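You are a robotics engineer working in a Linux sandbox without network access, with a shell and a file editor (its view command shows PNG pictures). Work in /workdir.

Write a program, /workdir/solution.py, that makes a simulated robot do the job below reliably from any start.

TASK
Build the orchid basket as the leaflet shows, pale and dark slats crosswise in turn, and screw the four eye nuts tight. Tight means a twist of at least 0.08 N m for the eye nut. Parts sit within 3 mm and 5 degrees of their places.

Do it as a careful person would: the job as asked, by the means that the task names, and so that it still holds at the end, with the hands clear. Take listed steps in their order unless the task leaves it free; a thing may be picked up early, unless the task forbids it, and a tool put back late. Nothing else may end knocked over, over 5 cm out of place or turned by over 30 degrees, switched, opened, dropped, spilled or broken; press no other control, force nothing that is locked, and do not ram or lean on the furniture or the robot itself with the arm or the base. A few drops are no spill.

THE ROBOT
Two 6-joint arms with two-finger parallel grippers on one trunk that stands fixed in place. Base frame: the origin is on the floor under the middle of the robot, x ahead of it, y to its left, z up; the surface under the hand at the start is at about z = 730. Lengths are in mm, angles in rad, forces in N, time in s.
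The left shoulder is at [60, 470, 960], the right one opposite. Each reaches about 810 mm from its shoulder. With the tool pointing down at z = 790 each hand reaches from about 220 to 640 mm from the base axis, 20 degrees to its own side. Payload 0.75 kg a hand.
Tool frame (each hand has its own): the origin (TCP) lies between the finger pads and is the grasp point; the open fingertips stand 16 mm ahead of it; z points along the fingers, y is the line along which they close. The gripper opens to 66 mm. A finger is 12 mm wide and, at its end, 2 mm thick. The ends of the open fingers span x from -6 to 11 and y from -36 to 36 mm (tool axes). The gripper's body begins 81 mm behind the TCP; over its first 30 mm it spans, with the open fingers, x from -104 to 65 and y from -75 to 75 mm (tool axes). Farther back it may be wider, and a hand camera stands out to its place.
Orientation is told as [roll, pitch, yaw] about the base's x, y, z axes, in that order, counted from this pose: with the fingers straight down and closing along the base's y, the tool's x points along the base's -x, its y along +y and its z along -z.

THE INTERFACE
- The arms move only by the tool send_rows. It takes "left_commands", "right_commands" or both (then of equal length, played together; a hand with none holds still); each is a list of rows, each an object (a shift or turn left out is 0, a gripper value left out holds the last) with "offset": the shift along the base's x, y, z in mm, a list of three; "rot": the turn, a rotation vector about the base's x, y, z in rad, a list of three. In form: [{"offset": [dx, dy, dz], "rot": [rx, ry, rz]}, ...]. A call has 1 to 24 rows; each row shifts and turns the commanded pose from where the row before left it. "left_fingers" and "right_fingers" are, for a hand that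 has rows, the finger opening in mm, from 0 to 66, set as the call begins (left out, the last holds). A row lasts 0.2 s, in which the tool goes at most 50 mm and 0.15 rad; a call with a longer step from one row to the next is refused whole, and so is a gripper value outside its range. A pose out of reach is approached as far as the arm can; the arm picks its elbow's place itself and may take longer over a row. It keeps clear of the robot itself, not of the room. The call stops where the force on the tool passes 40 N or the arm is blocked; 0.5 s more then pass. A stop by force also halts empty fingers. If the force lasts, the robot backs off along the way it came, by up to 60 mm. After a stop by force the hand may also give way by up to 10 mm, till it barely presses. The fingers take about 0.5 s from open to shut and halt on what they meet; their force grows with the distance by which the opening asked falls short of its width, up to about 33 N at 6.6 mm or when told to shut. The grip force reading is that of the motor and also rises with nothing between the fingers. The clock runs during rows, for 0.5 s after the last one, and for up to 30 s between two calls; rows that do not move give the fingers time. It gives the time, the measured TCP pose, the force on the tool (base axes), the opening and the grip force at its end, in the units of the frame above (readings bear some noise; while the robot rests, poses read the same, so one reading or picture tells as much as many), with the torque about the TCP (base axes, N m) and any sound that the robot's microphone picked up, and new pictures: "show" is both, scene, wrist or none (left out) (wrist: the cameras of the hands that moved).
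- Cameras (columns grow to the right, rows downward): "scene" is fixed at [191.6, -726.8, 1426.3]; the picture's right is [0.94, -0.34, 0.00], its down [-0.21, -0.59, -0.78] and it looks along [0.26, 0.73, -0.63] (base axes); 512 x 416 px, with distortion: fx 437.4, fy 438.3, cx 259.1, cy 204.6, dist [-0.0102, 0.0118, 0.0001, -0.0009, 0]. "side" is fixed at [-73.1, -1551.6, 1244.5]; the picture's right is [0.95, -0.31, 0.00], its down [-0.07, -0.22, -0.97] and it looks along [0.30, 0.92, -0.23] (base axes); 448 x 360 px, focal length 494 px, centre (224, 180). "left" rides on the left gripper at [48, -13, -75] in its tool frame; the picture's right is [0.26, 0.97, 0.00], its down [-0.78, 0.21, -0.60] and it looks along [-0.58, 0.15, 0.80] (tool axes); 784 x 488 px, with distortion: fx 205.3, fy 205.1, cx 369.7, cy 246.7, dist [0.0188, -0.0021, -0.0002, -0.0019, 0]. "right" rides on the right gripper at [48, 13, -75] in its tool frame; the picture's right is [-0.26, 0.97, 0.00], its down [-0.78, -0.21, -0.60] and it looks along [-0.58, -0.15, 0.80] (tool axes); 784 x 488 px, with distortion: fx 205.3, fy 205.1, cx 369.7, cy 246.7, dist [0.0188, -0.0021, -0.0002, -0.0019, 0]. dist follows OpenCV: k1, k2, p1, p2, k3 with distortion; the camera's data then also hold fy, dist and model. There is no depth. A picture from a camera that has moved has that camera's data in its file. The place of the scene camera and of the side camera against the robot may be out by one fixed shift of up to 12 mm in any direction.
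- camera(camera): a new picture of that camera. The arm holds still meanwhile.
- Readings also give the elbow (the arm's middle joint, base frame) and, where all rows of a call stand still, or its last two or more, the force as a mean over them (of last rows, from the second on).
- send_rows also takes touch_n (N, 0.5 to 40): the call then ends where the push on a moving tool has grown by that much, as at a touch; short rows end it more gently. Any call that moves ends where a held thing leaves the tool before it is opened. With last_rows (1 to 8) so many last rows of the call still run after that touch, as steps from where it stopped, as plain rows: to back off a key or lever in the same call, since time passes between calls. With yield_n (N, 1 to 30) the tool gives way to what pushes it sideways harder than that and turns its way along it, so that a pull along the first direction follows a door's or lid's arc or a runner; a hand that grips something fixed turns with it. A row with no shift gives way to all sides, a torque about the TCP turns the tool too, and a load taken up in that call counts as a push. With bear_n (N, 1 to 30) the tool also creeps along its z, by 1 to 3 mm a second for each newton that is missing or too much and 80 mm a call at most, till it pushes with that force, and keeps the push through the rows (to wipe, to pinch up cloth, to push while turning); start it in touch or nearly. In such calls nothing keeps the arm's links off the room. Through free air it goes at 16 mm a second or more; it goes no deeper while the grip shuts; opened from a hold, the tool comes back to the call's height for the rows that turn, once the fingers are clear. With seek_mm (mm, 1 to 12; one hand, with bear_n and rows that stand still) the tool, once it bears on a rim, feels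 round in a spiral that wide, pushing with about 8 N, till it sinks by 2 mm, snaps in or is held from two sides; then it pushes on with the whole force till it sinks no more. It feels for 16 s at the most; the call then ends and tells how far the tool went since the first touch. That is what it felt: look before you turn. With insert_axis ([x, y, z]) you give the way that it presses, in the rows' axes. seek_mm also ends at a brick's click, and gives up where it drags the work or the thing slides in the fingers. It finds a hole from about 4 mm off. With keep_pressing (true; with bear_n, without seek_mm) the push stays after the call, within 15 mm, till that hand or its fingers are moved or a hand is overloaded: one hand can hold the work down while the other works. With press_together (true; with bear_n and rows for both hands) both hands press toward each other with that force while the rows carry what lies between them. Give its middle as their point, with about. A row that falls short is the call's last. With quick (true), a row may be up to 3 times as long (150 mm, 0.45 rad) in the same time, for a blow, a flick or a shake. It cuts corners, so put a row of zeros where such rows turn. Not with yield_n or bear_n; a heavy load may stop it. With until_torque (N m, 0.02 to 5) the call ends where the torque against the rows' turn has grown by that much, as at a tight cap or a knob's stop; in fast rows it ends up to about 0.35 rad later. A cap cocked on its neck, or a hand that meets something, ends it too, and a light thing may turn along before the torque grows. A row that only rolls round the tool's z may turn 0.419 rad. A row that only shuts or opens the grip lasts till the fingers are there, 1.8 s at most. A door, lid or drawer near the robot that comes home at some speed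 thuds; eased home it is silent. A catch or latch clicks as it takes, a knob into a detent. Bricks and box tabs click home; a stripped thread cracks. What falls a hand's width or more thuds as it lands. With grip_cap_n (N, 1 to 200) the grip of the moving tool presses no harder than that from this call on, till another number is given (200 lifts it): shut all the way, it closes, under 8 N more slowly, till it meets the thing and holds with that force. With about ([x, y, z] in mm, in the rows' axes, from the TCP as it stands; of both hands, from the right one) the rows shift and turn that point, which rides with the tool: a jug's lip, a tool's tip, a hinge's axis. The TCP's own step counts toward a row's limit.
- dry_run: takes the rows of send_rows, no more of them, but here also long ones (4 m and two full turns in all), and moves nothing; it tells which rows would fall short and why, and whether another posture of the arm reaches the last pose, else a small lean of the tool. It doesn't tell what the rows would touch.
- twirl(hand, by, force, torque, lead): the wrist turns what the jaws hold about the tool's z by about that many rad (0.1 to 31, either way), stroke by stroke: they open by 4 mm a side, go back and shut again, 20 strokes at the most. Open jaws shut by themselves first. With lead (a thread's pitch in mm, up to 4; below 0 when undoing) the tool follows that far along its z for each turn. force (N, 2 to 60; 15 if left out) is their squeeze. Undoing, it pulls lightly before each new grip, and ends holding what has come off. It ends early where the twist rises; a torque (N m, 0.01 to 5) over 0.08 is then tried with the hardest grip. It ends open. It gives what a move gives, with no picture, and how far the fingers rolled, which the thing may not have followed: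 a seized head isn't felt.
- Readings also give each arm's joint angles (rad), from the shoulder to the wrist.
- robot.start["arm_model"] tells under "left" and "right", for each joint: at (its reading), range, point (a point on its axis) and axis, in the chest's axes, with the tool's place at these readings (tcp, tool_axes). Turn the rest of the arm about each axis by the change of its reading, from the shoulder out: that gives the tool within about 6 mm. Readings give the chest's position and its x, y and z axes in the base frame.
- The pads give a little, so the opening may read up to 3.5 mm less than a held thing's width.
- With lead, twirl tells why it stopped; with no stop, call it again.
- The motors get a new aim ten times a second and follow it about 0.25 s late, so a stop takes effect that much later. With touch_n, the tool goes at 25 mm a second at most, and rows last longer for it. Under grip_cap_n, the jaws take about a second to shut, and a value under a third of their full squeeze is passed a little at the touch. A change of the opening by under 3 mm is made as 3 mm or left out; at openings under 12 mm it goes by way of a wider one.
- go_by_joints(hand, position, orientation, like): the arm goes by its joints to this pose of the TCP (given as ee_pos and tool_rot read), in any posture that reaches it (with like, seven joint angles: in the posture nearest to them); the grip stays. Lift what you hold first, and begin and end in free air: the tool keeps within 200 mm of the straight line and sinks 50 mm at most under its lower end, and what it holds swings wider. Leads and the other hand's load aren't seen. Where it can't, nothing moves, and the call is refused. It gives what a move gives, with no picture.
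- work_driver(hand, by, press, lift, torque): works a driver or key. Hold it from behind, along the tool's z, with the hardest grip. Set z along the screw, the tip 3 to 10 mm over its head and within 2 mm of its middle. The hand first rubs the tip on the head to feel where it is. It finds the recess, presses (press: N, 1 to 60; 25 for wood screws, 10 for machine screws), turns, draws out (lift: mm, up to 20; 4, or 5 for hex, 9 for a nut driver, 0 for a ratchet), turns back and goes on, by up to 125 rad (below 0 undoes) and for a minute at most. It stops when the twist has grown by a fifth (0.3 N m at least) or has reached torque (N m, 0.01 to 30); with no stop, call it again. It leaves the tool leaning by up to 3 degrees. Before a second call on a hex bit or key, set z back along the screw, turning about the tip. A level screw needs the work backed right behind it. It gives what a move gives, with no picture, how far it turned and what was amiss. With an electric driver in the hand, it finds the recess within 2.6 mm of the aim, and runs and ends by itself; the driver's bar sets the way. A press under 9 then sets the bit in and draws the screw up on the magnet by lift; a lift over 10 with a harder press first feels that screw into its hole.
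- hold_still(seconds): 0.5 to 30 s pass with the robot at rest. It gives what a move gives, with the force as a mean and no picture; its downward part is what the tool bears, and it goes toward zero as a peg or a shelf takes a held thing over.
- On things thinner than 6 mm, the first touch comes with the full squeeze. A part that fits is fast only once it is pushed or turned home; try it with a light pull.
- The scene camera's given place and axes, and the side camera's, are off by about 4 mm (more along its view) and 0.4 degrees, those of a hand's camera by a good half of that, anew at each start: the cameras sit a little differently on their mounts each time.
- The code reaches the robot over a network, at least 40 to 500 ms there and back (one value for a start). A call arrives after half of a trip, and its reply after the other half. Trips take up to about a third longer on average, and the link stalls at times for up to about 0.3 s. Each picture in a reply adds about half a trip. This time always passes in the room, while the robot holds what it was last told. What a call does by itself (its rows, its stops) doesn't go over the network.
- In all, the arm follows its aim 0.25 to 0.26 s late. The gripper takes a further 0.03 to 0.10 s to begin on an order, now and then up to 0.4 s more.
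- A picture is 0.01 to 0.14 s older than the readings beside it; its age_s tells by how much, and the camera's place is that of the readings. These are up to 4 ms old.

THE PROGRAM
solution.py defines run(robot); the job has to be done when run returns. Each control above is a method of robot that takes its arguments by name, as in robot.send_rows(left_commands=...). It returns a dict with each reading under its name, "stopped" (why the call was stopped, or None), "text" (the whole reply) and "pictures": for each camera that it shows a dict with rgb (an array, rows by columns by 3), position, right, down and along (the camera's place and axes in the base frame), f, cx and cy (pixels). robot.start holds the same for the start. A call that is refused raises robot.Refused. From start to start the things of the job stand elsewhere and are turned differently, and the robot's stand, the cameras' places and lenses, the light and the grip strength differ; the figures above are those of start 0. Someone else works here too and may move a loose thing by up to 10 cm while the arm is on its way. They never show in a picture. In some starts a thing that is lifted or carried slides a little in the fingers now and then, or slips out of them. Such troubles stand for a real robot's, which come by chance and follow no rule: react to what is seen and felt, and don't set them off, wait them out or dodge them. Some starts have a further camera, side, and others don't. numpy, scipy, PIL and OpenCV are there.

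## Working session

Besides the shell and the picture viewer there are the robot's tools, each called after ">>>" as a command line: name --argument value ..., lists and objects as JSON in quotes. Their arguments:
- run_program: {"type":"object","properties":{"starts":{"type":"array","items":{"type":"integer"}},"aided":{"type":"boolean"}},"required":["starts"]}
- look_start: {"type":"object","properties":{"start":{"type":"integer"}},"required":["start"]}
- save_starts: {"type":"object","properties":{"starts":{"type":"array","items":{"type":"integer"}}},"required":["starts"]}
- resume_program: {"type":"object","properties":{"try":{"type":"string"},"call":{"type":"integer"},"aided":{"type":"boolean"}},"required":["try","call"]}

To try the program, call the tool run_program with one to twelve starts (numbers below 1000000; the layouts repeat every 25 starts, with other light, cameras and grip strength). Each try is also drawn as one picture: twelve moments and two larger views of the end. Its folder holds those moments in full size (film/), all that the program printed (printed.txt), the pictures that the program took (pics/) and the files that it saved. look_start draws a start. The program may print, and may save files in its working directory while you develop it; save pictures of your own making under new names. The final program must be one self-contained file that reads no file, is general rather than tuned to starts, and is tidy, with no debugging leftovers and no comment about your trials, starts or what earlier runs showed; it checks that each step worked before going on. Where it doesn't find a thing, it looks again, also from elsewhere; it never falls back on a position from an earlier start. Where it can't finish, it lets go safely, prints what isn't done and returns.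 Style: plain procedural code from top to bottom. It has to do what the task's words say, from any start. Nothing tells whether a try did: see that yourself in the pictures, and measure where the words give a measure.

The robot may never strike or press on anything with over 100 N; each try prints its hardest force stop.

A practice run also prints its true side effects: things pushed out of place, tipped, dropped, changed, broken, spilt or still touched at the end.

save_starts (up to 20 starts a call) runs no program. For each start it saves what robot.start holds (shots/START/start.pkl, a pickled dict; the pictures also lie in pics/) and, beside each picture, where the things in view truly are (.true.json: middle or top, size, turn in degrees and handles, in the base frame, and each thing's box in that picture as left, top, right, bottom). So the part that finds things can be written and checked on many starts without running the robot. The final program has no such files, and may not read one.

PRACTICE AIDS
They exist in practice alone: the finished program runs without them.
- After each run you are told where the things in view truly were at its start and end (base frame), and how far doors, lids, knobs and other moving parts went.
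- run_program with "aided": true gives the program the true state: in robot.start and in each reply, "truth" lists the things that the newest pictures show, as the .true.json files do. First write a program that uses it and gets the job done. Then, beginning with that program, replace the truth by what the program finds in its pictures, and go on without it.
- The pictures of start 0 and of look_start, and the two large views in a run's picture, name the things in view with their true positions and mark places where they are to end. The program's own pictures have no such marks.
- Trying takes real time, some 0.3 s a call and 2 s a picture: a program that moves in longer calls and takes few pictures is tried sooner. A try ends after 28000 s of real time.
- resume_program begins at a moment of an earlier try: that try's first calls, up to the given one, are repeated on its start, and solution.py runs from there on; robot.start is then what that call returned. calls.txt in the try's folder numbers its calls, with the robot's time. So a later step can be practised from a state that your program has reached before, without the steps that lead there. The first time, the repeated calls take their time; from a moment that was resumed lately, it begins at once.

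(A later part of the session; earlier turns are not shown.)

```bash
cd /workdir; sed -n '1093,1122p' runs/030_start67/log.txt | cut -c1-190; echo; sed -n '1283,1303p;1365,1389p' runs/030_start68/log.txt | cut -c1-190
```

```text
== start nut 3
  go left [381.71 217.68 901.16] [-0.67  0.27  1.75  0.01  1.12 -2.59] [ 2.93 -0.92  3.28]
[v192 call 761 t=1513 cpu=118]
held nut [ -0.73  -0.33   0.03  44.36 -38.86 -35.85] 0.88 (array([ 8.4, -7.2, -3.3]), array([-0.12, -0.12, -0.03]), 15.8, 33.4)
sight base [313.72 278.49 738.65] [ 0.46  0.28 -0.02  0.24  1.59 -0.12] 0.72
nut gap [-1.61 11.72 28.42] [-0.05  0.04  1.  ]
  settle [-0.42 -0.45 -1.6 ] [-0.07  4.28 -0.73 -2.95 -0.41 -1.52]
  settle [-0.77 -0.04 -1.67] [ 1.75  5.6  -2.51 -6.51  4.3   3.8 ]
  settle [ 0.47  0.2  -0.3 ] [ 1.02  2.15 -2.28  0.07  1.69 -0.01]
  settle [-0.55 -0.1  -0.01] [-2.32 -2.39  3.83  2.82 -3.6  -4.7 ]
lag 0.5052498241509511 [ 2.  -0.1 10.7]
[v193 call 771 t=1523 cpu=118]
held nut [ -1.34  -0.77   0.07  51.27 -68.35 -60.65] 0.88 (array([ 2. , -0.1, 10.7]), array([0.2 , 0.29, 0.03]), 15.8, 32.5)
sight base [313.3  278.96 738.76] [-0.47 -0.41  0.11 -0.58 -0.55 -6.38] 0.65
nut gap [ 0.81  0.56 -3.57] [-0.05  0.07  1.  ]
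[v194 call 773 t=1528 cpu=118]
  go left [387.14 204.03 880.51] [-0.69  0.34  1.72  0.02  1.07  2.69] [-2.93  1.37 -6.49]
[v195 call 775 t=1531 cpu=118]
pull [-2.93  1.37  2.51] [-0.8   2.23  2.34] (array([-1.3,  1.3, -6.6]), array([-0.17, -0.02,  0.  ]), 15.6, 33.3)
MISS nut
  go left [386.74 203.94 896.61] [-0.69  0.31  1.7   0.02  1.12  2.68] [-1.4   0.85 -5.12]
  go left [381.98 215.79 901.09] [-0.67  0.28  1.74  0.01  1.12 -2.59] [4.77 3.28 0.64]
[v196 call 780 t=1549 cpu=118]
held nut [ -0.18   0.08   0.17 124.98 -57.37 -23.49] 0.86 (array([12.9, -5.8, -6.1]), array([-0.11, -0.4 , -0.06]), 16.1, 32.7)
wide 0.09 [ -1.26  -0.35   0.38  -0.11   0.04 -63.67]
sight base [291.38 284.57 738.96] [ -5.48 -21.95   0.18   0.99   0.28  99.62] 0.12
TROUBLE a part is not where it was 780 
  go left [387.64 220.26 922.11] [-0.66  0.24  1.72  0.02  1.16 -2.58] [-1.35  0.54 -4.99]
STOP 784 stopped in row 4 (left hand): the force on the tool passed its limit at 48 N (the readings are from after the stop); the commanded pose is now the measured one
TROUBLE a move was stopped 784 

== start nut 1
  go left [387.73 350.46 899.69] [-0.36  0.11  1.99  0.06  1.06 -2.59] [3.23 0.89 3.96]
[v231 call 895 t=1511 cpu=141]
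held nut [ -0.96  -0.34   0.04 -51.94  41.28 -31.63] 0.75 (array([10.9, -3.3, -1.5]), array([ 0.06,  0.18, -0.05]), 15.9, 27.6)
sight base [324.1  267.2  738.09] [ 0.85 -0.41 -0.5   2.75  1.17  0.43] 0.73
nut gap [-2.7  10.42 29.22] [-0.07  0.02  1.  ]
  settle [-0.12  0.23 -1.5 ] [ 1.53  3.57  0.87 -2.15 -2.02  5.17]
  settle [ 0.26 -0.29 -0.96] [ 1.54  2.92 -0.34 -4.18 -2.27  7.1 ]
lag 1.4410606287301562 [ 1.9  0.1 14.6]
[v232 call 901 t=1516 cpu=141]
held nut [  0.9    0.29   0.04 -55.45  29.97 -58.92] 0.74 (array([ 1.9,  0.1, 14.6]), array([0.11, 0.34, 0.07]), 15.9, 28.3)
sight base [324.21 267.14 738.41] [ 0.07  0.11  0.32  0.15  1.5  -1.94] 0.62
nut gap [-1.15  1.81 -3.  ] [-0.06  0.01  1.  ]
MISS nut
  go left [394.18 340.84 896.87] [-0.38  0.14  1.96  0.06  1.06 -2.6 ] [ 0.59 -0.44  2.11]
  go left [387.86 348.39 899.87] [-0.37  0.11  1.99  0.06  1.06 -2.59] [2.26 0.13 3.7 ]
[v233 call 903 t=1520 cpu=141]
held nut [ -0.66   0.53   0.18 -78.22 116.64 -60.99] 0.75 (array([ 9.5, -4.1, -0.2]), array([0.12, 0.23, 0.03]), 15.9, 28.1)
sight base [322.15 267.81 738.01] [-0.73 -2.04 -0.39 -0.03 -0.39 16.82] 0.71
nut gap [-1.47  6.05 29.27] [-0.12  0.09  0.99]
TROUBLE a nut has slid in the fingers 903 
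== start nut 1
  go left [383.67 352.81 900.75] [-0.36  0.1   2.01  0.06  1.06 -2.58] [ 0.84 -0.54  5.14]
[v250 call 952 t=1666 cpu=170]
held nut [  1.82   0.11   0.05  41.71 -60.88 -27.97] 0.62 (array([ 4.1, -1.1, -2.8]), array([-0.18, -0.24,  0.01]), 15.9, 27.9)
sight base [322.1  267.92 738.1 ] [ 0.1  -0.61 -0.9   2.89 -0.91 -0.95] 0.7
nut gap [-4.84  7.17 30.97] [-0.07  0.05  1.  ]
  settle [ 0.71 -0.3  -1.06] [ 1.94  5.29 -3.15 -3.64 -0.15  2.69]
  settle [ 0.66  0.33 -0.63] [-0.91  3.05 -1.77  4.46 -0.48 -5.57]
  settle [ 0.14 -0.5  -0.59] [-1.62  2.61 -1.27  0.96 -0.24  3.56]
  settle [-0.06 -0.18 -0.25] [ 1.9   2.21 -2.07 -4.76  2.69  7.21]
lag 1.1379639831886834 [1.7 1.  9.2]
[v251 call 962 t=1674 cpu=171]
held nut [  0.45   0.1    0.07  72.56 -43.84 -60.62] 0.65 (array([1.7, 1. , 9.2]), array([0.12, 0.24, 0.07]), 15.9, 27.6)
sight base [323.22 268.16 738.46] [-0.19  1.13  0.36  0.57  1.84  0.19] 0.64
nut gap [-1.23  1.55 -3.38] [-0.08  0.02  1.  ]
MISS nut
  go left [389.91 345.34 897.08] [-0.37  0.13  1.98  0.06  1.06 -2.59] [-0.35  0.72 -2.73]
  go left [383.57 353.12 900.46] [-0.36  0.1   2.01  0.06  1.06 -2.58] [ 0.37  0.54 -0.75]
[v252 call 964 t=1678 cpu=171]
held nut [   0.69   -1.23    0.07   37.27   78.06 -127.18] 0.63 (array([10.9, -4.1, -5.4]), array([ 0.42,  0.1 , -0.03]), 16.5, 28.1)
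wide 0.06 [-3.79 -1.97  0.93  0.09  0.1  13.22]
sight base [325.48 285.77 740.23] [-17.49   3.05   1.74  -3.19   1.46  93.53] 0.23
TROUBLE a part is not where it was 964 
  go left [384.09 353.86 919.74] [-0.36  0.07  1.97  0.07  1.12 -2.58] [-1.61  1.03 -2.93]
STOP 968 stopped in row 18 (left hand): the force on the tool passed its limit at 49 N (the readings are from after the stop); the commanded pose is now the measured one
```

```bash
cd /workdir; grep -H -E "^pull|MISS nut" runs/030_*/log.txt runs/029_*/log.txt | sed 's/runs.//; s/.log.txt//; s/array//g' | cut -c1-150
```

```text
030_start64:pull [-0.85  0.94  3.97] [-0.25 -0.37  0.7 ] (([-6.2,  7.4, -6.1]), ([-0.25, -0.22,  0.  ]), 15.8, 25.5)
030_start64:pull [-2.44  1.15  2.16] [-0.08  0.12  0.46] (([-3.6,  2.1, -7.1]), ([-0.07, -0.29,  0.03]), 15.8, 25.1)
030_start64:pull [-1.1   2.11  3.26] [ 0.09 -0.05 -0.08] (([-1. ,  3.5, -8.8]), ([-0.3 , -0.05,  0.03]), 15.8, 24.5)
030_start64:pull [-1.44  0.68  3.72] [-0.37  0.31  0.07] (([ -0.2,  -0.3, -11.4]), ([-0.18, -0.25, -0.01]), 15.8, 24.5)
030_start65:pull [-2.14 -0.97  3.98] [ 0.45 -0.02  0.27] (([-6.7,  2.5, -6.9]), ([-0.19, -0.42,  0.03]), 15.7, 33.0)
030_start65:pull [-2.59 -0.26  2.44] [ 0.4  -1.06  1.28] (([-6.1, -0.1, -6. ]), ([ 0.09, -0.39,  0.05]), 15.5, 33.3)
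030_start65:pull [-2.19  1.95  2.3 ] [-0.03  0.11 -0.6 ] (([  2. ,   0.5, -10.5]), ([-0.24, -0.1 ,  0.03]), 15.7, 33.1)
030_start65:pull [-2.6  -0.88  2.2 ] [ 0.19 -0.06 -0.27] (([  0.7,  -0.4, -12.2]), ([ 0.05, -0.22,  0.05]), 15.5, 33.1)
030_start67:pull [-2.93  1.37  2.51] [-0.8   2.23  2.34] (([-1.3,  1.3, -6.6]), ([-0.17, -0.02,  0.  ]), 15.6, 33.3)
030_start67:MISS nut
030_start68:pull [-1.69  1.53  2.79] [0.29 0.25 0.07] (([-6.9,  6.3, -7.6]), ([-0.28, -0.24, -0.03]), 15.6, 28.0)
030_start68:MISS nut
030_start68:MISS nut
030_start69:pull [-2.74  1.15  2.22] [ 0.11 -0.01  0.03] (([-5.5,  5.6, -6.9]), ([-0.21, -0.34, -0.02]), 15.5, 33.2)
030_start69:pull [-2.96  0.92  1.99] [-0.01 -0.13  0.2 ] (([ 2.7, -0.5, -5.5]), ([0.  , 0.27, 0.01]), 15.5, 32.9)
030_start69:pull [-1.67  1.76  2.71] [-0.19 -0.32  0.44] (([-0.8,  4.4, -8.5]), ([-0.3 ,  0.  ,  0.01]), 15.5, 33.8)
030_start70:MISS nut
030_start70:pull [-3.3   2.26  1.75] [0.64 0.51 0.04] (([-6.4,  4.6, -7.8]), ([-0.2 , -0.36,  0.02]), 15.7, 24.0)
030_start70:MISS nut
030_start70:MISS nut
030_start70:pull [-2.79  1.57  0.93] [-0.63  0.15 -0.68] (([ 0.7, -0.4, -6.5]), ([ 0.01, -0.14, -0.05]), 15.7, 23.8)
030_start70:MISS nut
030_start70:MISS nut
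030_start70:pull [-1.2  2.9  3.1] [0.16 0.45 0.19] (([  2.2,  -1.4, -11.1]), ([-0.02,  0.05, -0.05]), 15.7, 24.3)
030_start70:pull [-3.17  0.91  4.75] [-0.12 -0.07  0.03] (([  0.9,  -0.6, -13.9]), ([-0.17, -0.17,  0.03]), 15.7, 23.8)
030_start71:pull [-2.26  0.01  2.89] [-0.39  1.28 -0.45] (([-2.7,  2.3, -6. ]), ([-0.23, -0.15,  0.  ]), 15.5, 33.5)
030_start71:pull [-2.59  0.07  2.46] [ 0.45  0.33 -0.01] (([-7.5,  1.6, -7.3]), ([ 0.05, -0.31,  0.01]), 15.5, 32.8)
030_start71:pull [-3.82 -1.13  1.82] [0.78 0.1  0.21] (([ -1.2,  -1.5, -10.4]), ([ 0.  , -0.15,  0.04]), 15.5, 33.2)
030_start71:pull [-2.26  1.    3.03] [ 0.1  -0.04  0.06] (([ -0.4,   1. , -10.9]), ([-0.13, -0.11,  0.05]), 15.5, 33.0)
030_start73:pull [-2.29  0.39  4.22] [0.35 0.53 0.07] (([-7.2,  3.9, -6.4]), ([-0.25, -0.39,  0.02]), 15.6, 32.8)
030_start73:pull [-2.97 -0.09  1.61] [-0.13 -0.06  0.05] (([-3.5,  0.5, -8.9]), ([ 0.11, -0.41, -0.02]), 15.6, 33.3)
030_start73:pull [-1.69  1.09  3.35] [ 0.31 -0.22  0.21] (([  1.2,  -0.5, -10.6]), ([-0.2 , -0.21, -0.01]), 15.6, 32.6)
030_start73:pull [-2.21 -0.72  3.66] [ 0.19 -0.34  0.2 ] (([  0.9,  -0.8, -12.9]), ([ 0.07, -0.3 , -0.03]), 15.6, 33.2)
030_start74:pull [-2.85  0.73  2.4 ] [0.09 0.23 0.29] (([-4.3,  2.5, -6.6]), ([-0.04,  0.06,  0.  ]), 16.0, 23.2)
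030_start74:MISS nut
030_start74:pull [-2.84 -0.66  2.09] [0.36 0.02 0.31] (([-3.7,  0.3, -8.7]), ([ 0.03, -0.31,  0.  ]), 16.0, 23.0)
030_start74:pull [-1.95  1.76  3.14] [ 0.51 -0.07 -0.14] (([ -1.1,   2.2, -10.8]), ([-0.28, -0.16, -0.05]), 16.0, 22.9)
030_start74:pull [-2.56 -0.48  4.38] [-0.1  -0.36  0.39] (([  0.9,  -0.9, -13.4]), ([-0.12, -0.23,  0.03]), 16.0, 23.2)
030_start75:pull [-3.44  0.54  1.72] [-0.02  0.15  0.08] (([-4.3,  2.6, -7.5]), ([-0.27, -0.22,  0.03]), 15.8, 25.4)
030_start75:pull [-3.66  0.87  1.23] [-0.1   0.16 -0.03] (([-3.2,  0.6, -8.2]), ([ 0.  , -0.23,  0.02]), 15.8, 24.9)
030_start75:pull [-2.5   2.08  3.4 ] [ 0.14 -0.48  0.05] (([  1.2,   0.6, -13. ]), ([-0.16, -0.12, -0.04]), 15.8, 25.2)
030_start75:pull [-1.27 -0.15  5.28] [ 0.36 -0.2   0.4 ] (([  0.9,  -0.7, -11.6]), ([ 0.01, -0.15,  0.05]), 15.8, 25.1)
029_start52:pull [-2.37 -0.07  3.39] [0.33 0.4  0.09] (([-6.1,  3.6, -6.7]), ([-0.23, -0.31,  0.06]), 15.6, 33.3)
029_start52:pull [-3.18  0.42  2.12] [-0.17 -0.5   0.08] (([-3.6,  0.4, -8.5]), ([ 0.07, -0.34, -0.05]), 15.6, 33.5)
029_start52:pull [-1.89  1.11  3.11] [ 0.21  0.28 -0.09] (([  3. ,  -2.9, -11.1]), ([-0.06,  0.04, -0.01]), 15.6, 33.4)
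029_start52:pull [-2.17 -0.31  5.02] [0.13 0.31 0.26] (([  1. ,  -1.7, -12.9]), ([ 0.02, -0.21,  0.02]), 15.6, 33.0)
029_start53:pull [-2.76  1.06  1.36] [-0.09  0.13 -0.14] (([-4.8,  4.3, -7.3]), ([-0.25, -0.27,  0.04]), 15.6, 32.9)
029_start53:pull [-2.95  0.24  1.97] [0.15 0.24 0.06] (([-3.5,  0.9, -6.8]), ([-0.01, -0.03,  0.01]), 15.6, 33.2)
029_start53:pull [-1.66  1.49  2.98] [ 0.1  -0.03  0.58] (([-1.3,  2.4, -9.7]), ([-0.26, -0.08,  0.03]), 15.6, 32.6)
029_start53:pull [-1.8   0.33  5.09] [0.33 0.09 0.14] (([  1.2,   0.6, -12.9]), ([-0.04, -0.2 ,  0.03]), 15.6, 32.9)
029_start54:pull [-1.61  2.11  1.75] [0.19 0.27 0.26] (([-3.1,  3. , -7. ]), ([-0.32, -0.19,  0.02]), 15.8, 33.1)
029_start54:pull [-1.44  2.69  1.85] [-0.33  0.08  0.12] (([ -0.6,   2.6, -10. ]), ([-0.35,  0.08,  0.  ]), 15.8, 32.7)
029_start54:pull [-2.57  0.57  2.05] [ 0.14  0.09 -0.31] (([-3.4,  1.6, -9.6]), ([-0.1 , -0.25,  0.01]), 15.5, 33.2)
029_start54:pull [-2.18  1.9   4.34] [-0.18  0.49 -0.44] (([  1.4,   0.3, -13.5]), ([-0.19, -0.08,  0.  ]), 15.5, 33.0)
029_start55:pull [-2.52  0.4   3.01] [ 0.25 -0.01  0.4 ] (([-6.7,  2.4, -6.6]), ([-0.22, -0.36,  0.03]), 16.0, 20.8)
029_start55:pull [-2.5  -0.76  2.86] [ 0.53 -0.07  0.58] (([-5.5, -0.6, -7.4]), ([-0.09, -0.38,  0.04]), 15.8, 21.0)
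029_start55:pull [-1.07  1.27  3.95] [ 0.16  0.29 -0.24] (([ -0.1,   1.2, -11. ]), ([-0.21, -0.22,  0.06]), 16.0, 20.6)
029_start55:pull [-2.49 -0.56  3.14] [ 0.47  0.24 -0.16] (([  1.5,  -2.1, -10.6]), ([-0.02, -0.27,  0.07]), 15.8, 20.9)
029_start56:pull [-2.35  1.64  1.38] [-0.04 -0.08  0.24] (([-3.9,  2.8, -7.8]), ([-0.24, -0.37, -0.02]), 15.6, 33.2)
029_start56:pull [-3.75  1.17  1.19] [ 0.46  0.1  -0.14] (([ -1.6,   1. , -10.1]), ([-0.13, -0.35, -0.01]), 15.6, 33.2)
029_start56:pull [-2.    2.92  2.38] [-0.08  0.07  0.13] (([  0.3,   1.7, -12.1]), ([-0.39, -0.04, -0.02]), 15.8, 33.3)
029_start56:pull [-1.88  0.94  5.28] [-0.24  0.24  0.11] (([  0.9,  -0.5, -13.6]), ([-0.19, -0.19, -0.04]), 15.6, 33.1)
029_start57:pull [-3.08  0.88  2.11] [ 0.52 -0.13  0.31] (([-6.1,  4.5, -7.3]), ([-0.25, -0.17,  0.08]), 15.9, 21.2)
029_start57:pull [-3.7   1.08  1.63] [-0.04  0.25 -0.07] (([-5. ,  1.4, -7.4]), ([ 0.01, -0.32, -0.01]), 15.8, 21.6)
029_start57:pull [-2.43  3.02  2.18] [ 0.03 -0.2   0.1 ] (([ 0.2,  2.2, -9.3]), ([-0.29, -0.02,  0.03]), 15.9, 21.0)
029_start57:pull [-3.01  0.29  2.15] [ 0.32 -0.38  0.07] (([  1.3,   0.4, -11.8]), ([-0.13, -0.18,  0.02]), 15.8, 20.9)
029_start58:pull [-2.46  1.1   3.28] [ 0.25 -0.28  0.54] (([-5.9,  3.3, -6.7]), ([-0.23, -0.37,  0.01]), 15.6, 28.5)
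029_start58:pull [-2.51  0.21  1.97] [-0.21  0.48 -0.16] (([-3.1,  0.9, -8.4]), ([-0.04, -0.25,  0.  ]), 15.6, 27.7)
029_start59:pull [-2.11  2.17  0.96] [-1.   -0.19  0.47] (([-1.4,  1.7, -6.9]), ([-0.21, -0.15,  0.  ]), 15.8, 29.4)
029_start59:pull [-2.69  0.96  2.05] [ 0.09 -0.15  0.46] (([-5.9,  2.2, -8.6]), ([-0.15, -0.29,  0.  ]), 15.8, 28.8)
029_start59:pull [-1.71  2.16  2.14] [ 0.02 -0.07 -0.46] (([  1.4,   1.5, -11.4]), ([-0.26, -0.02,  0.01]), 15.8, 28.7)
029_start59:pull [-2.37  0.64  4.05] [ 0.57 -0.11  0.32] (([  2.1,  -0.6, -12.2]), ([-0.12, -0.14,  0.01]), 15.8, 29.4)
029_start60:pull [-2.8   0.23  1.86] [-0.02  0.29  0.02] (([ 2. ,  0. , -5.4]), ([-0.07,  0.08, -0.02]), 15.9, 20.6)
029_start60:pull [-2.64  0.58  2.64] [-0.01  0.61 -0.15] (([-5.6,  1.1, -8.3]), ([ 0.04, -0.37,  0.  ]), 15.7, 21.2)
029_start60:pull [-1.45  1.75  3.76] [-0.08  0.03  0.49] (([  1.4,  -0.5, -11.5]), ([-0.21, -0.21,  0.01]), 15.9, 21.1)
029_start60:pull [-2.44  0.15  4.74] [ 0.   -0.04  0.45] (([  3.5,  -1.3, -10.2]), ([ 0.05, -0.04, -0.02]), 15.9, 21.0)
029_start62:pull [-3.81  0.6   1.7 ] [-0.09 -0.46 -0.03] (([-4.5,  2.1, -7.3]), ([-0.14, -0.29, -0.04]), 15.7, 30.9)
029_start63:pull [-1.2   0.55  3.51] [ 0.29 -0.21  0.04] (([-8.7,  6.7, -6.8]), ([-0.27, -0.34,  0.01]), 15.8, 31.2)
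029_start63:pull [-2.32  0.12  2.49] [0.03 0.16 0.16] (([-4.6,  2.2, -5.8]), ([ 0.  , -0.29, -0.05]), 15.8, 30.9)
029_start63:pull [-1.24  2.2   2.37] [-0.46  0.    0.56] (([ 0.5,  0.7, -7.3]), ([-0.13,  0.18,  0.01]), 15.8, 31.0)
029_start63:pull [-2.67  0.66  2.45] [-0.04  0.15 -0.14] (([  0.2,  -1.2, -11.2]), ([-0.05, -0.21, -0.01]), 15.8, 30.7)
```

```bash
cd /workdir; ls; ls runs | tail -5; wc -l src/*; ls dev
```

```text
dev
pics
plotlay.py
runs
shots
show_truth.py
solution.py
src
start0
states
030_start71
030_start72
030_start73
030_start74
030_start75
   30 src/p0_debug.py
  123 src/p1_core.py
  146 src/p1b_move.py
  151 src/p2_cal.py
  469 src/p3_see.py
  325 src/p4_plan.py
  444 src/p5_act.py
  180 src/p6_job.py
 1868 total
build.py
calfit.py
cont.py
crop.py
dry.py
dryall.sh
e1.py
e10.py
e11.py
e2.py
e3.py
e4.py
e5.py
e6.py
e7.py
e8.py
e9.py
env.py
ex.py
ins.py
lib0.py
mont.py
old
plot.py
pre.py
recheck.py
s9.py
show.py
src_016
state.py
top.py
vis0.py
yaws.py
```

```bash
cd /workdir; cat src/p5_act.py
```

```text
# ---------------------------------------------------------------- picking and placing

HOVER = shift(z=50)
PARKED = (270, 440, 980, 0.0, 0.0)
IN_HAND = {'pale': np.array([3, 0.7, 3, 0.004, 0.05, 0.006]), 'dark': np.array([3, 0.7, 3, 0.004, 0.05, 0.006]),
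           'base': np.array([5, 5, 5, 0.05, 0.05, 0.05]), 'nut': np.array([2, 0.7, 0.04, 0.03, 0.15, 0.1])}
NEAR_MAT = np.array([20, 20, 0.4, 0.001, 0.001, 0.2])
PROPPED = np.array([20, 20, 1, 0.015, 0.015, 0.2])


def mirrored(hand, x, y, z, yaw, lean):
    side = 1 if hand == 'left' else -1
    return hand_pose(x, side * y, z, side * yaw, lean)


def route(hand, end, or_high=False):
    """A clear way from where the hand is; failing that, if allowed, one high over everything."""
    held, width, here = W.held, W.reply[hand + '_grip_width'] + 3, tool(hand)
    way = None
    if W.base is not None:
        beads = obstacles(held.thing) if held else obstacles()
        way = way_to(hand, here, end, width, beads, held and (held.thing.kind, held.grip))
    if not way: print('no way', or_high, here[:3, 3], end[:3, 3])  #D
    if not way and not or_high:
        raise Trouble('there is no clear way')
    return way or [raised(hand, here, 950), raised(hand, end, 950), end]


def park(hand):
    if norm(tool(hand)[:3, 3] - mirrored(hand, *PARKED)[:3, 3]) > 25:
        go(hand, *route(hand, mirrored(hand, *PARKED), or_high=True))


def scenery(but):
    """The blocks that may hide this thing."""
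    return loose_slats(but) + (basket() if but.kind != 'base' else [])


def sight(view, thing):
    """Corrects the pose of a thing that lies about."""
    others = scenery(thing)
    start, spread = (thing.pose, PROPPED) if is_propped(thing) else (resting(thing), NEAR_MAT)
    if thing.kind == 'nut':
        T, met = find_nut([view], *apply(start, [0, 0, 18])[:2], others)
        T = min((T, T @ rot(z=np.pi)), key=lambda T: norm(turn_of(inv(start) @ T)))
    elif thing.kind == 'base':
        T, met, _ = fit_blocks([view], start, BASE + W.built, others, spread)
        if met < 0.58 or norm(T[:2, 3] - start[:2, 3]) > 4:
            print('wide', round(met, 2), rel(T, start))  #D
            T, met, _ = fit_basket_around([view], start, tool(view.hand)[:3, 3], others, spread)
    else:
        offsets = [(x, 0) for x in (0, -5, 5, -10, 10, -15, 15)] + list(product((0, -6, 6), (-6, 6)))
        guesses = [start] if on_side(start) else [start @ shift(*offset) for offset in offsets]
        T, met, holes = fit_slat_near(view, guesses, thing.kind, others, spread)
        met = met + 0.2 * (holes > 0.85) if holes > 0.3 or on_side(start) else 0
    print('sight', thing.kind, T[:3, 3], rel(T, thing.pose), round(met, 2))  #D
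    if met < (0.45 if thing.kind == 'base' else 0.55):
        raise Trouble('a part is not where it was')
    set_pose(thing, T)


def set_pose(thing, T):
    thing.pose = T
    if thing.kind == 'base':
        W.base = T


def check_surroundings(view, T):
    """Makes sure that nothing unknown lies on the mat near T."""
    points = T[:3, 3] * [1, 1, 0] + np.moveaxis(np.mgrid[-120:121:2, -120:121:2, :1][..., 0], 0, -1) + [0, 0, MAT_Z + 7]
    pixels, eye = project(view, points), view.pose[:3, 3]
    strange = ((sample(sum(share_of(view, kind) for kind in ('pale', 'dark', 'nut')), pixels) > 0.7)
               & (sample(view.free, pixels) > 0.99) & (slant(view, points) < 1.4)
               & (np.abs(apply(inv(W.mat), points))[..., :2] < MAT - 18).all(-1))
    nuts = [t.pose for t in W.things if t.kind == 'nut'] + [W.base @ shift(*RODS[n][:2], ROD_TOP - 7) for n in W.turns]
    known = (basket() + loose_slats() + [block('nut', pose @ shift(z=17), np.array([14, 14, 18.])) for pose in nuts]
             + [block('rod', W.base @ shift(*rod[:2], ROD_TOP / 2), np.array([1, 1, ROD_TOP / 2])) for rod in RODS])
    strange[strange] = cast_rays(eye, points[strange] - eye, [block(b.kind, b.pose, b.half + 5) for b in known])[0] == 'none'
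    area = 4 * cv2.erode(strange.astype(np.uint8), np.ones((2, 2), np.uint8)).sum()
    if area: print('strange', area)  #D
    if area > 120 and W.setbacks < 2:
        raise Trouble('something has been moved')


def is_gripping(hand, size):
    return size - 4.5 < W.reply[hand + '_grip_width'] < size + 2.5


def check_held(view):
    """Finds how the thing now sits in the fingers."""
    held, thing = W.held, W.held.thing
    if not is_gripping(held.hand, held.grasp.size):
        print(F(held.hand))  #D
        raise Trouble('a part has slipped out')
    here = tool(held.hand)
    T, spread, others = here @ held.first, IN_HAND[thing.kind], scenery(thing)
    if thing.kind == 'nut':
        T, met = fit_nut([nut_patch(view, T, [])], T, spread, axes=here)
    elif thing.kind == 'base':
        T, met, _ = fit_blocks([view], T, BASE, others, spread, FAR[1:])
    else:
        guesses = [here @ held.grip] + [T @ shift(x, 0, z) for z in (0, -4) for x in (0, -4, 4, -8, 8, -12, 12) if not on_side(held.origin)]
        T, met, _ = fit_slat_near(view, guesses, thing.kind, others, spread, here)
    print('held', thing.kind, rel(inv(here) @ T, held.first), round(met, 2), F(held.hand))  #D
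    if met < 0.45:
        raise Trouble('a part sits askew in the fingers')
    thing.pose, held.grip = T, inv(here) @ T


def pick(hand, thing, grasp):
    """Takes a thing up after a last look at it from close by; tells whether this grasp still suited it."""
    print('== pick', hand, thing.kind, thing.pose[:3, 3], 'lean', grasp.lean, grasp.tool[:3, 3])  #D
    W.vain.append((hand, thing.pose @ grasp.tool))
    park(HANDS[hand == 'left'])
    view = look(hand, *route(hand, HOVER @ thing.pose @ grasp.tool), fingers=grasp.width)
    for attempt in range(3):
        before = thing.pose @ grasp.tool
        sight(view, thing)
        T = thing.pose @ grasp.tool
        check_surroundings(view, T)
        if norm(turn_of(inv(before) @ T)) > 0.5 or not can_work(hand, T, grasp.width, obstacles(thing), -2):
            print('REPLAN')  #D
            go(hand, shift(z=30) @ tool(hand), speed=20)
            return False
        if attempt and norm(T[:3, 3] - before[:3, 3]) < 2:
            break
        settle(hand, shift(z=20) @ T, 0.6 if grasp.size < 10 else 1)
        view = look(hand)
    step_to(hand, T)
    miss = apply(inv(tool(hand)), T[:3, 3])
    set_fingers(hand, 0)
    grip = shift(miss[0], 0, miss[2]) @ inv(grasp.hold)
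    print('closed', miss, rel(tool(hand), T), F(hand))  #D
    if not is_gripping(hand, grasp.size):
        set_fingers(hand, grasp.width)
        raise Trouble('the fingers have missed a part')
    W.held = SimpleNamespace(hand=hand, thing=thing, grasp=grasp, grip=grip, first=grip, origin=thing.pose)
    W.vain.pop()
    outward = shift(x=overhang(thing)) @ T
    go(hand, *[shift(z=20) @ T, shift(z=20) @ outward] if overhang(thing) else [], HOVER @ outward, speed=25)
    return True


def put_back():
    """Lowers the held thing, however it has slid, till it bears on the mat where it came from or at a free place."""
    held, hand, thing = W.held, W.held.hand, W.held.thing
    thing.pose = held.origin
    beads, places = obstacles(thing), [] if overhang(thing) or is_propped(thing) else [held.origin]
    if thing.kind != 'base':
        places += free_places(thing, beads, np.r_[heading(thing), np.arange(8) * np.pi / 4])
    place = next((place for place in places if can_work(hand, place @ held.grasp.hold, held.grasp.width, beads, -2)), held.origin)
    go(hand, raised(hand, tool(hand), tool(hand)[2, 3] + 20), speed=10)
    T = place @ held.grasp.hold
    go(hand, *route(hand, HOVER @ T, or_high=True), speed=25)
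    settle(hand, shift(z=40) @ T, 1.5)
    for height in range(36, -1, -4):
        step_to(hand, shift(z=height) @ T)
        print('feel', height, tool(hand)[2, 3] - T[2, 3] - height, F(hand)[0])  #D
        if tool(hand)[2, 3] - T[2, 3] > height + 5:
            break
    set_pose(thing, place)


def release(hand, width):
    """Opens the fingers, draws them out from under a slat that leans on one, and lifts them; gives the view from there."""
    T, W.held = tool(hand), None
    set_fingers(hand, width)
    if abs(T[2, 1]) > 0.6:
        T = T @ shift(z=-25)
        go(hand, T, speed=10)
    return look(hand, HOVER @ T, speed=25)


def set_down(T):
    """Lowers the held thing, with the hand over T, till it is on the mat however it has slid."""
    held = W.held
    if held.thing.kind == 'nut':
        beads = placed(T @ held.grip, nut_beads())
        T = shift(z=MAT_Z - (beads[:, 2] - beads[:, 3]).min()) @ T
    else:
        T = shift(z=(T @ inv(held.grasp.hold))[2, 3] - (T @ held.grip)[2, 3]) @ T
    settle(held.hand, shift(z=16) @ T, 1.5)
    step_to(held.hand, T)
    print('down', rel(tool(held.hand), T), F(held.hand))  #D


def put(T, place, width):
    """Carries the held thing till the hand is over T, and leaves it on the mat at this place."""
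    hand, thing = W.held.hand, W.held.thing
    print('== put', place[:3, 3], round(yaw_of(place), 2))  #D
    view = look(hand, *route(hand, HOVER @ T), speed=20 if thing.kind == 'base' else 35)
    set_pose(thing, thing.pose)
    check_held(view)
    check_surroundings(view, place)
    set_down(T)
    set_pose(thing, place)
    sight(release(hand, width), thing)


def move_thing(thing, plan):
    hand, grasp, place = plan
    if pick(hand, thing, grasp):
        put(place @ grasp.hold, place, grasp.width)


# ---------------------------------------------------------------- fitting slats

HOLES = np.array([[-HOLE, 0, -SLAT[2]], [HOLE, 0, -SLAT[2]]])


def seat_for(grasp):
    """The next slat's seat in the base's frame, turned so that the left hand can best bring it there."""
    seat, beads = SEATS[len(W.built)].pose, obstacles()
    height = max(0, ROD_TOP + 31 - seat[2, 3])
    fitting = [T for T in (seat, seat @ rot(z=np.pi))
               if all(is_clear('left', shift(z=z) @ W.base @ T @ grasp.tool, grasp.width, beads, 3) for z in (height - 20, height + 20))
               and reachable('left', W.base @ T @ grasp.tool, 3)]
    if not fitting:
        raise Trouble('the basket is out of reach')
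    return min(fitting, key=lambda T: abs(joints_for('left', W.base @ T @ grasp.tool)[5]))


def seat_gaps(views, seat):
    """How high the ends of a slat stand over this seat, and how well a slat fits there."""
    pose = W.base @ seat.pose
    T, met, _ = fit_blocks(views, pose, [block(seat.kind, shift())], basket() + loose_slats(), 
                           np.array([0.5, 0.5, 4, 0.01, 0.04, 0.004]), NEAR, pose)
    gaps = apply(inv(pose) @ T, HOLES) - HOLES
    print('seated', gaps.ravel(), round(met, 2))  #D
    return gaps[:, 2], met


def fit_slat(slat, grasp):
    """Threads the slat onto its pins or rods and lowers it into its seat."""
    seat = seat_for(grasp)
    if not pick('left', slat, grasp):
        return
    print('== slat', len(W.built))  #D
    held, tips = W.held, (PIN_TOP if len(W.built) < 2 else ROD_TOP) + SLAT[2] - seat[2, 3]

    def over(height):
        return W.base @ shift(z=height) @ seat @ shift(x=aside) @ inv(held.grip)

    def is_threaded():
        step_to('left', over(tips - 3))
        print('lag', tool('left')[2, 3] - over(tips - 3)[2, 3], F('left')[0])  #D
        if tool('left')[2, 3] - over(tips - 3)[2, 3] > 3:
            return False
        step_to('left', over(max(tips - 9, 0)))
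        view = look('left')
        try:
            check_held(view)
            sight(view, base_thing())
        except Trouble:
            return False
        gaps = apply(inv(W.base @ seat) @ slat.pose, HOLES) - HOLES
        print('gaps', gaps[:, :2].ravel(), gaps[:, 2] - tips)  #D
        return gaps[:, 2].max() < max(tips - 4.5, 2.5) and np.abs(gaps[:, :2]).max() < 3

    for aside in (0, 1, -1, 0):
        beads, above = obstacles(slat), W.base @ shift(z=tips + 24) @ seat @ grasp.tool
        above = next((T for T in (above @ shift(y=22), above @ shift(y=-40)) if is_clear('left', T, 20, beads, 12)), above)
        view = look('left', *route('left', above), speed=35)
        check_held(view)
        sight(view, base_thing())
        check_surroundings(view, W.base)
        slid = inv(grasp.tool) @ inv(held.grip)
        if abs(slid[2, 3]) > 7 or norm(turn_of(slid)) > 0.2:
            raise Trouble('a slat has slid in the fingers')
        settle('left', over(tips + 12), 1.5, apply(held.grip, HOLES))
        settle('left', over(tips + 4), 0.4, apply(held.grip, HOLES))
        if is_threaded():
            break
        print('MISS', len(W.built))  #D
        go('left', shift(z=33) @ tool('left'), speed=10)
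    else:
        raise Trouble('a slat does not go on')
    W.held, W.things = None, [t for t in W.things if t is not slat]
    low = next((z for z in np.arange(1, tips - 9, 2) if is_clear('left', over(z), grasp.width, beads, 4)), None)
    if low is not None:
        go('left', over(low), speed=12)
        print('lowered', low, rel(tool('left'), over(low)), F('left'))  #D
    gaps, met = seat_gaps([release('left', grasp.width)], SEATS[len(W.built)])
    if met < 0.4 or gaps.max() > 6:
        raise Trouble('a slat is not in its seat')
    W.built.append(SEATS[len(W.built)])


# ---------------------------------------------------------------- fitting nuts

FIRST_ROLL, LAST_ROLL, FORK, FREE_TURNING, TIGHT, PRESS = -2.6, 2.7, 10., 44.5, 0.24, 4.
LIFTED = np.array([3, 3, 3, 0.03, 0.03, 0.03])


def rod_top(rod):
    return apply(W.base, RODS[rod] + [0, 0, ROD_TOP])


def over_rod(rod, height, roll, point=(0, 0, 0)):
    """The hand upright, with its wrist at this roll and this point of the tool so high over the rod."""
    T = hand_pose(*rod_top(rod) + [0, 0, height + point[2]])
    T = T @ rot(z=roll - joints_for('left', T)[5])
    return shift(*rod_top(rod) + [0, 0, height] - apply(T, point)) @ T


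def roll_to(roll, step, **options):
    """Rolls the left wrist to this angle; tells whether it went all the way."""
    angle = roll - read_joints('left')[5]
    count = int(abs(angle) / step) + 1
    if send('left', [W.command['left'] @ rot(z=angle * (k + 1) / count) for k in range(count)], **options):
        return True
    stay('left')
    return False


def has_caught(rod):
    """Tells by a light pull whether the thread has caught the held nut, so that the basket comes along."""
    def rod_in_tool():
        T = fit_blocks([look('left')], W.base, BASE + W.built, [], LIFTED)[0]
        return apply(inv(tool('left')) @ T, RODS[rod] + [0, 0, ROD_TOP])

    before, T = rod_in_tool(), tool('left')
    go('left', shift(z=9) @ T, speed=5, rest=2)
    drift, rise = rod_in_tool() - before, tool('left')[2, 3] - T[2, 3]
    print('pull', tool('left')[:3, 3] - T[:3, 3], drift, F('left'))  #D
    step_to('left', T)
    return drift[2] < max(2, 0.5 * rise)


def start_nut(nut, grasp):
    """Sets a standing nut on a bare rod and gives it its first turn."""
    rod = max(set(range(4)) - set(W.turns), key=lambda n: norm(rod_top(n) - SHOULDER['left']))
    if not pick('left', nut, grasp):
        return
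    print('== start nut', rod)  #D
    held = W.held

    def over(height):
        return over_rod(rod, height, FIRST_ROLL, held.grip[:3, 3])

    def gap_in(view):
        check_held(view)
        sight(view, base_thing())
        print('nut gap', nut.pose[:3, 3] - rod_top(rod), nut.pose[:3, 2])  #D
        return nut.pose[:3, 3] - rod_top(rod)

    for attempt in range(4):
        gap_in(look('left', *route('left', over(25) @ shift(x=-12)), speed=35))
        if held.grip[2, 2] > -np.cos(0.12) or norm(held.grip[:3, 3] - held.first[:3, 3]) > 2:
            raise Trouble('a nut has slid in the fingers')
        settle('left', over(12), 1.5, [held.grip[:3, 3]])
        settle('left', over(5), 0.4, [held.grip[:3, 3]])
        step_to('left', over(-4))
        print('lag', tool('left')[2, 3] - over(-4)[2, 3], F('left')[0])  #D
        gap = gap_in(look('left'))
        if norm(gap[:2]) < 1.8 and gap[2] < 0.5 and roll_to(LAST_ROLL, 0.25) and has_caught(rod):
            break
        print('MISS nut')  #D
        go('left', shift(z=25) @ tool('left'), speed=10)
    else:
        raise Trouble('a nut does not go on')
    W.held, W.things, W.turns[rod] = None, [t for t in W.things if t is not nut], LAST_ROLL - FIRST_ROLL
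    set_fingers('left', 40)
    go('left', over_rod(rod, 67, LAST_ROLL), speed=20)


def sight_nut_on(view, rod):
    """The wrist's roll, near its present one, at which the fingers are in line with the ring of the nut on this rod."""
    sight(view, base_thing())
    T, met = find_nut_on([view], rod)
    print('nut on', rod, T[:3, 3] - rod_top(rod), T[:3, 2], round(yaw_of(T), 2), round(met, 2), 'turned', round(W.turns[rod], 1))  #D
    if met < 0.55 or norm((T[:3, 3] - rod_top(rod))[:2]) > 3.5:
        raise Trouble('a nut is not on its rod')
    middle = np.clip(read_joints('left')[5], FIRST_ROLL - 0.25 + np.pi / 2, 0.5)
    return middle + wrap(joints_for('left', T @ COLLAR_GRIP)[5] - middle, np.pi)


def roll_back(roll):
    """Opens the fingers and rolls them back by half turns from this angle; gives the view from there."""
    set_fingers('left', 40)
    roll_to(FIRST_ROLL + (roll - FIRST_ROLL) % np.pi, 0.3)
    return look('left')


def straddle(rod, view, height):
    """Brings the open fingers down on both sides of the ring."""
    T = over_rod(rod, height, sight_nut_on(view, rod))
    gap = inv(T) @ tool('left')
    print('straddle', rel(tool('left'), T))  #D
    if norm(gap[:2, 3]) > 1.2 or abs(gap[2, 3]) > 2 or abs(yaw_of(gap)) > 0.15:
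        settle('left', T, 0.7)
    return T


def run_down(rod, view):
    """Spins the nut down to near the slat, half a turn at a time, with the fingers as a loose fork around its ring."""
    while W.turns[rod] < FREE_TURNING - 0.3:
        straddle(rod, view, 29)
        first, play = read_joints('left')[5], (FORK - 2 * RING_WIRE) / 15
        set_fingers('left', FORK)
        free = roll_to(min(first + FREE_TURNING - W.turns[rod] + play, LAST_ROLL), 0.25, until_torque=0.12)
        turned = max(0, read_joints('left')[5] - first - play)
        W.turns[rod] = W.turns[rod] + turned if free else FREE_TURNING
        print(' turn', round(W.turns[rod], 2), F('left'), free)  #D
        view = roll_back(read_joints('left')[5] - play)
    return view


def pull_tight(rod, view):
    """Turns the clamped nut in small steps till the twist has risen, or the basket turns along; tells whether it did."""
    T = straddle(rod, view, 27)
    set_fingers('left', 0)
    if not is_gripping('left', 2 * RING_WIRE):
        print(F('left'))  #D
        raise Trouble('the fingers have missed a nut')
    yaws, twists = [], [0]
    step_to('left', shift(z=-PRESS) @ T)
    while read_joints('left')[5] < LAST_ROLL:
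        before = read_joints('left')[5]
        roll_to(before + 0.15, 0.2)
        W.turns[rod] += read_joints('left')[5] - before
        twists.append(W.reply['left_torque'][2])
        sight(look('left'), base_thing())
        yaws.append(yaw_of(W.base))
        print(' step', round(W.turns[rod], 2), F('left'), 'yaw', round(wrap(yaws[-1] - yaws[0]), 3))  #D
        if np.mean(twists[-2:]) > TIGHT or wrap(yaws[-2:][0] - yaws[-1]) > 0.03:
            return True
    return False


def tighten(rod):
    """Screws the nut on this rod down till it is tight."""
    print('== tighten', rod)  #D
    park('right')
    view = run_down(rod, look('left', *route('left', over_rod(rod, 67, LAST_ROLL - np.pi)), fingers=40))
    while not pull_tight(rod, view):
        if W.turns[rod] > 2.5 * FREE_TURNING:
            raise Trouble('a nut does not come tight')
        view = roll_back(read_joints('left')[5])
    W.tight.append(rod)
    set_fingers('left', 40)
    sight_nut_on(look('left', over_rod(rod, 67, read_joints('left')[5]), speed=20), rod)
```

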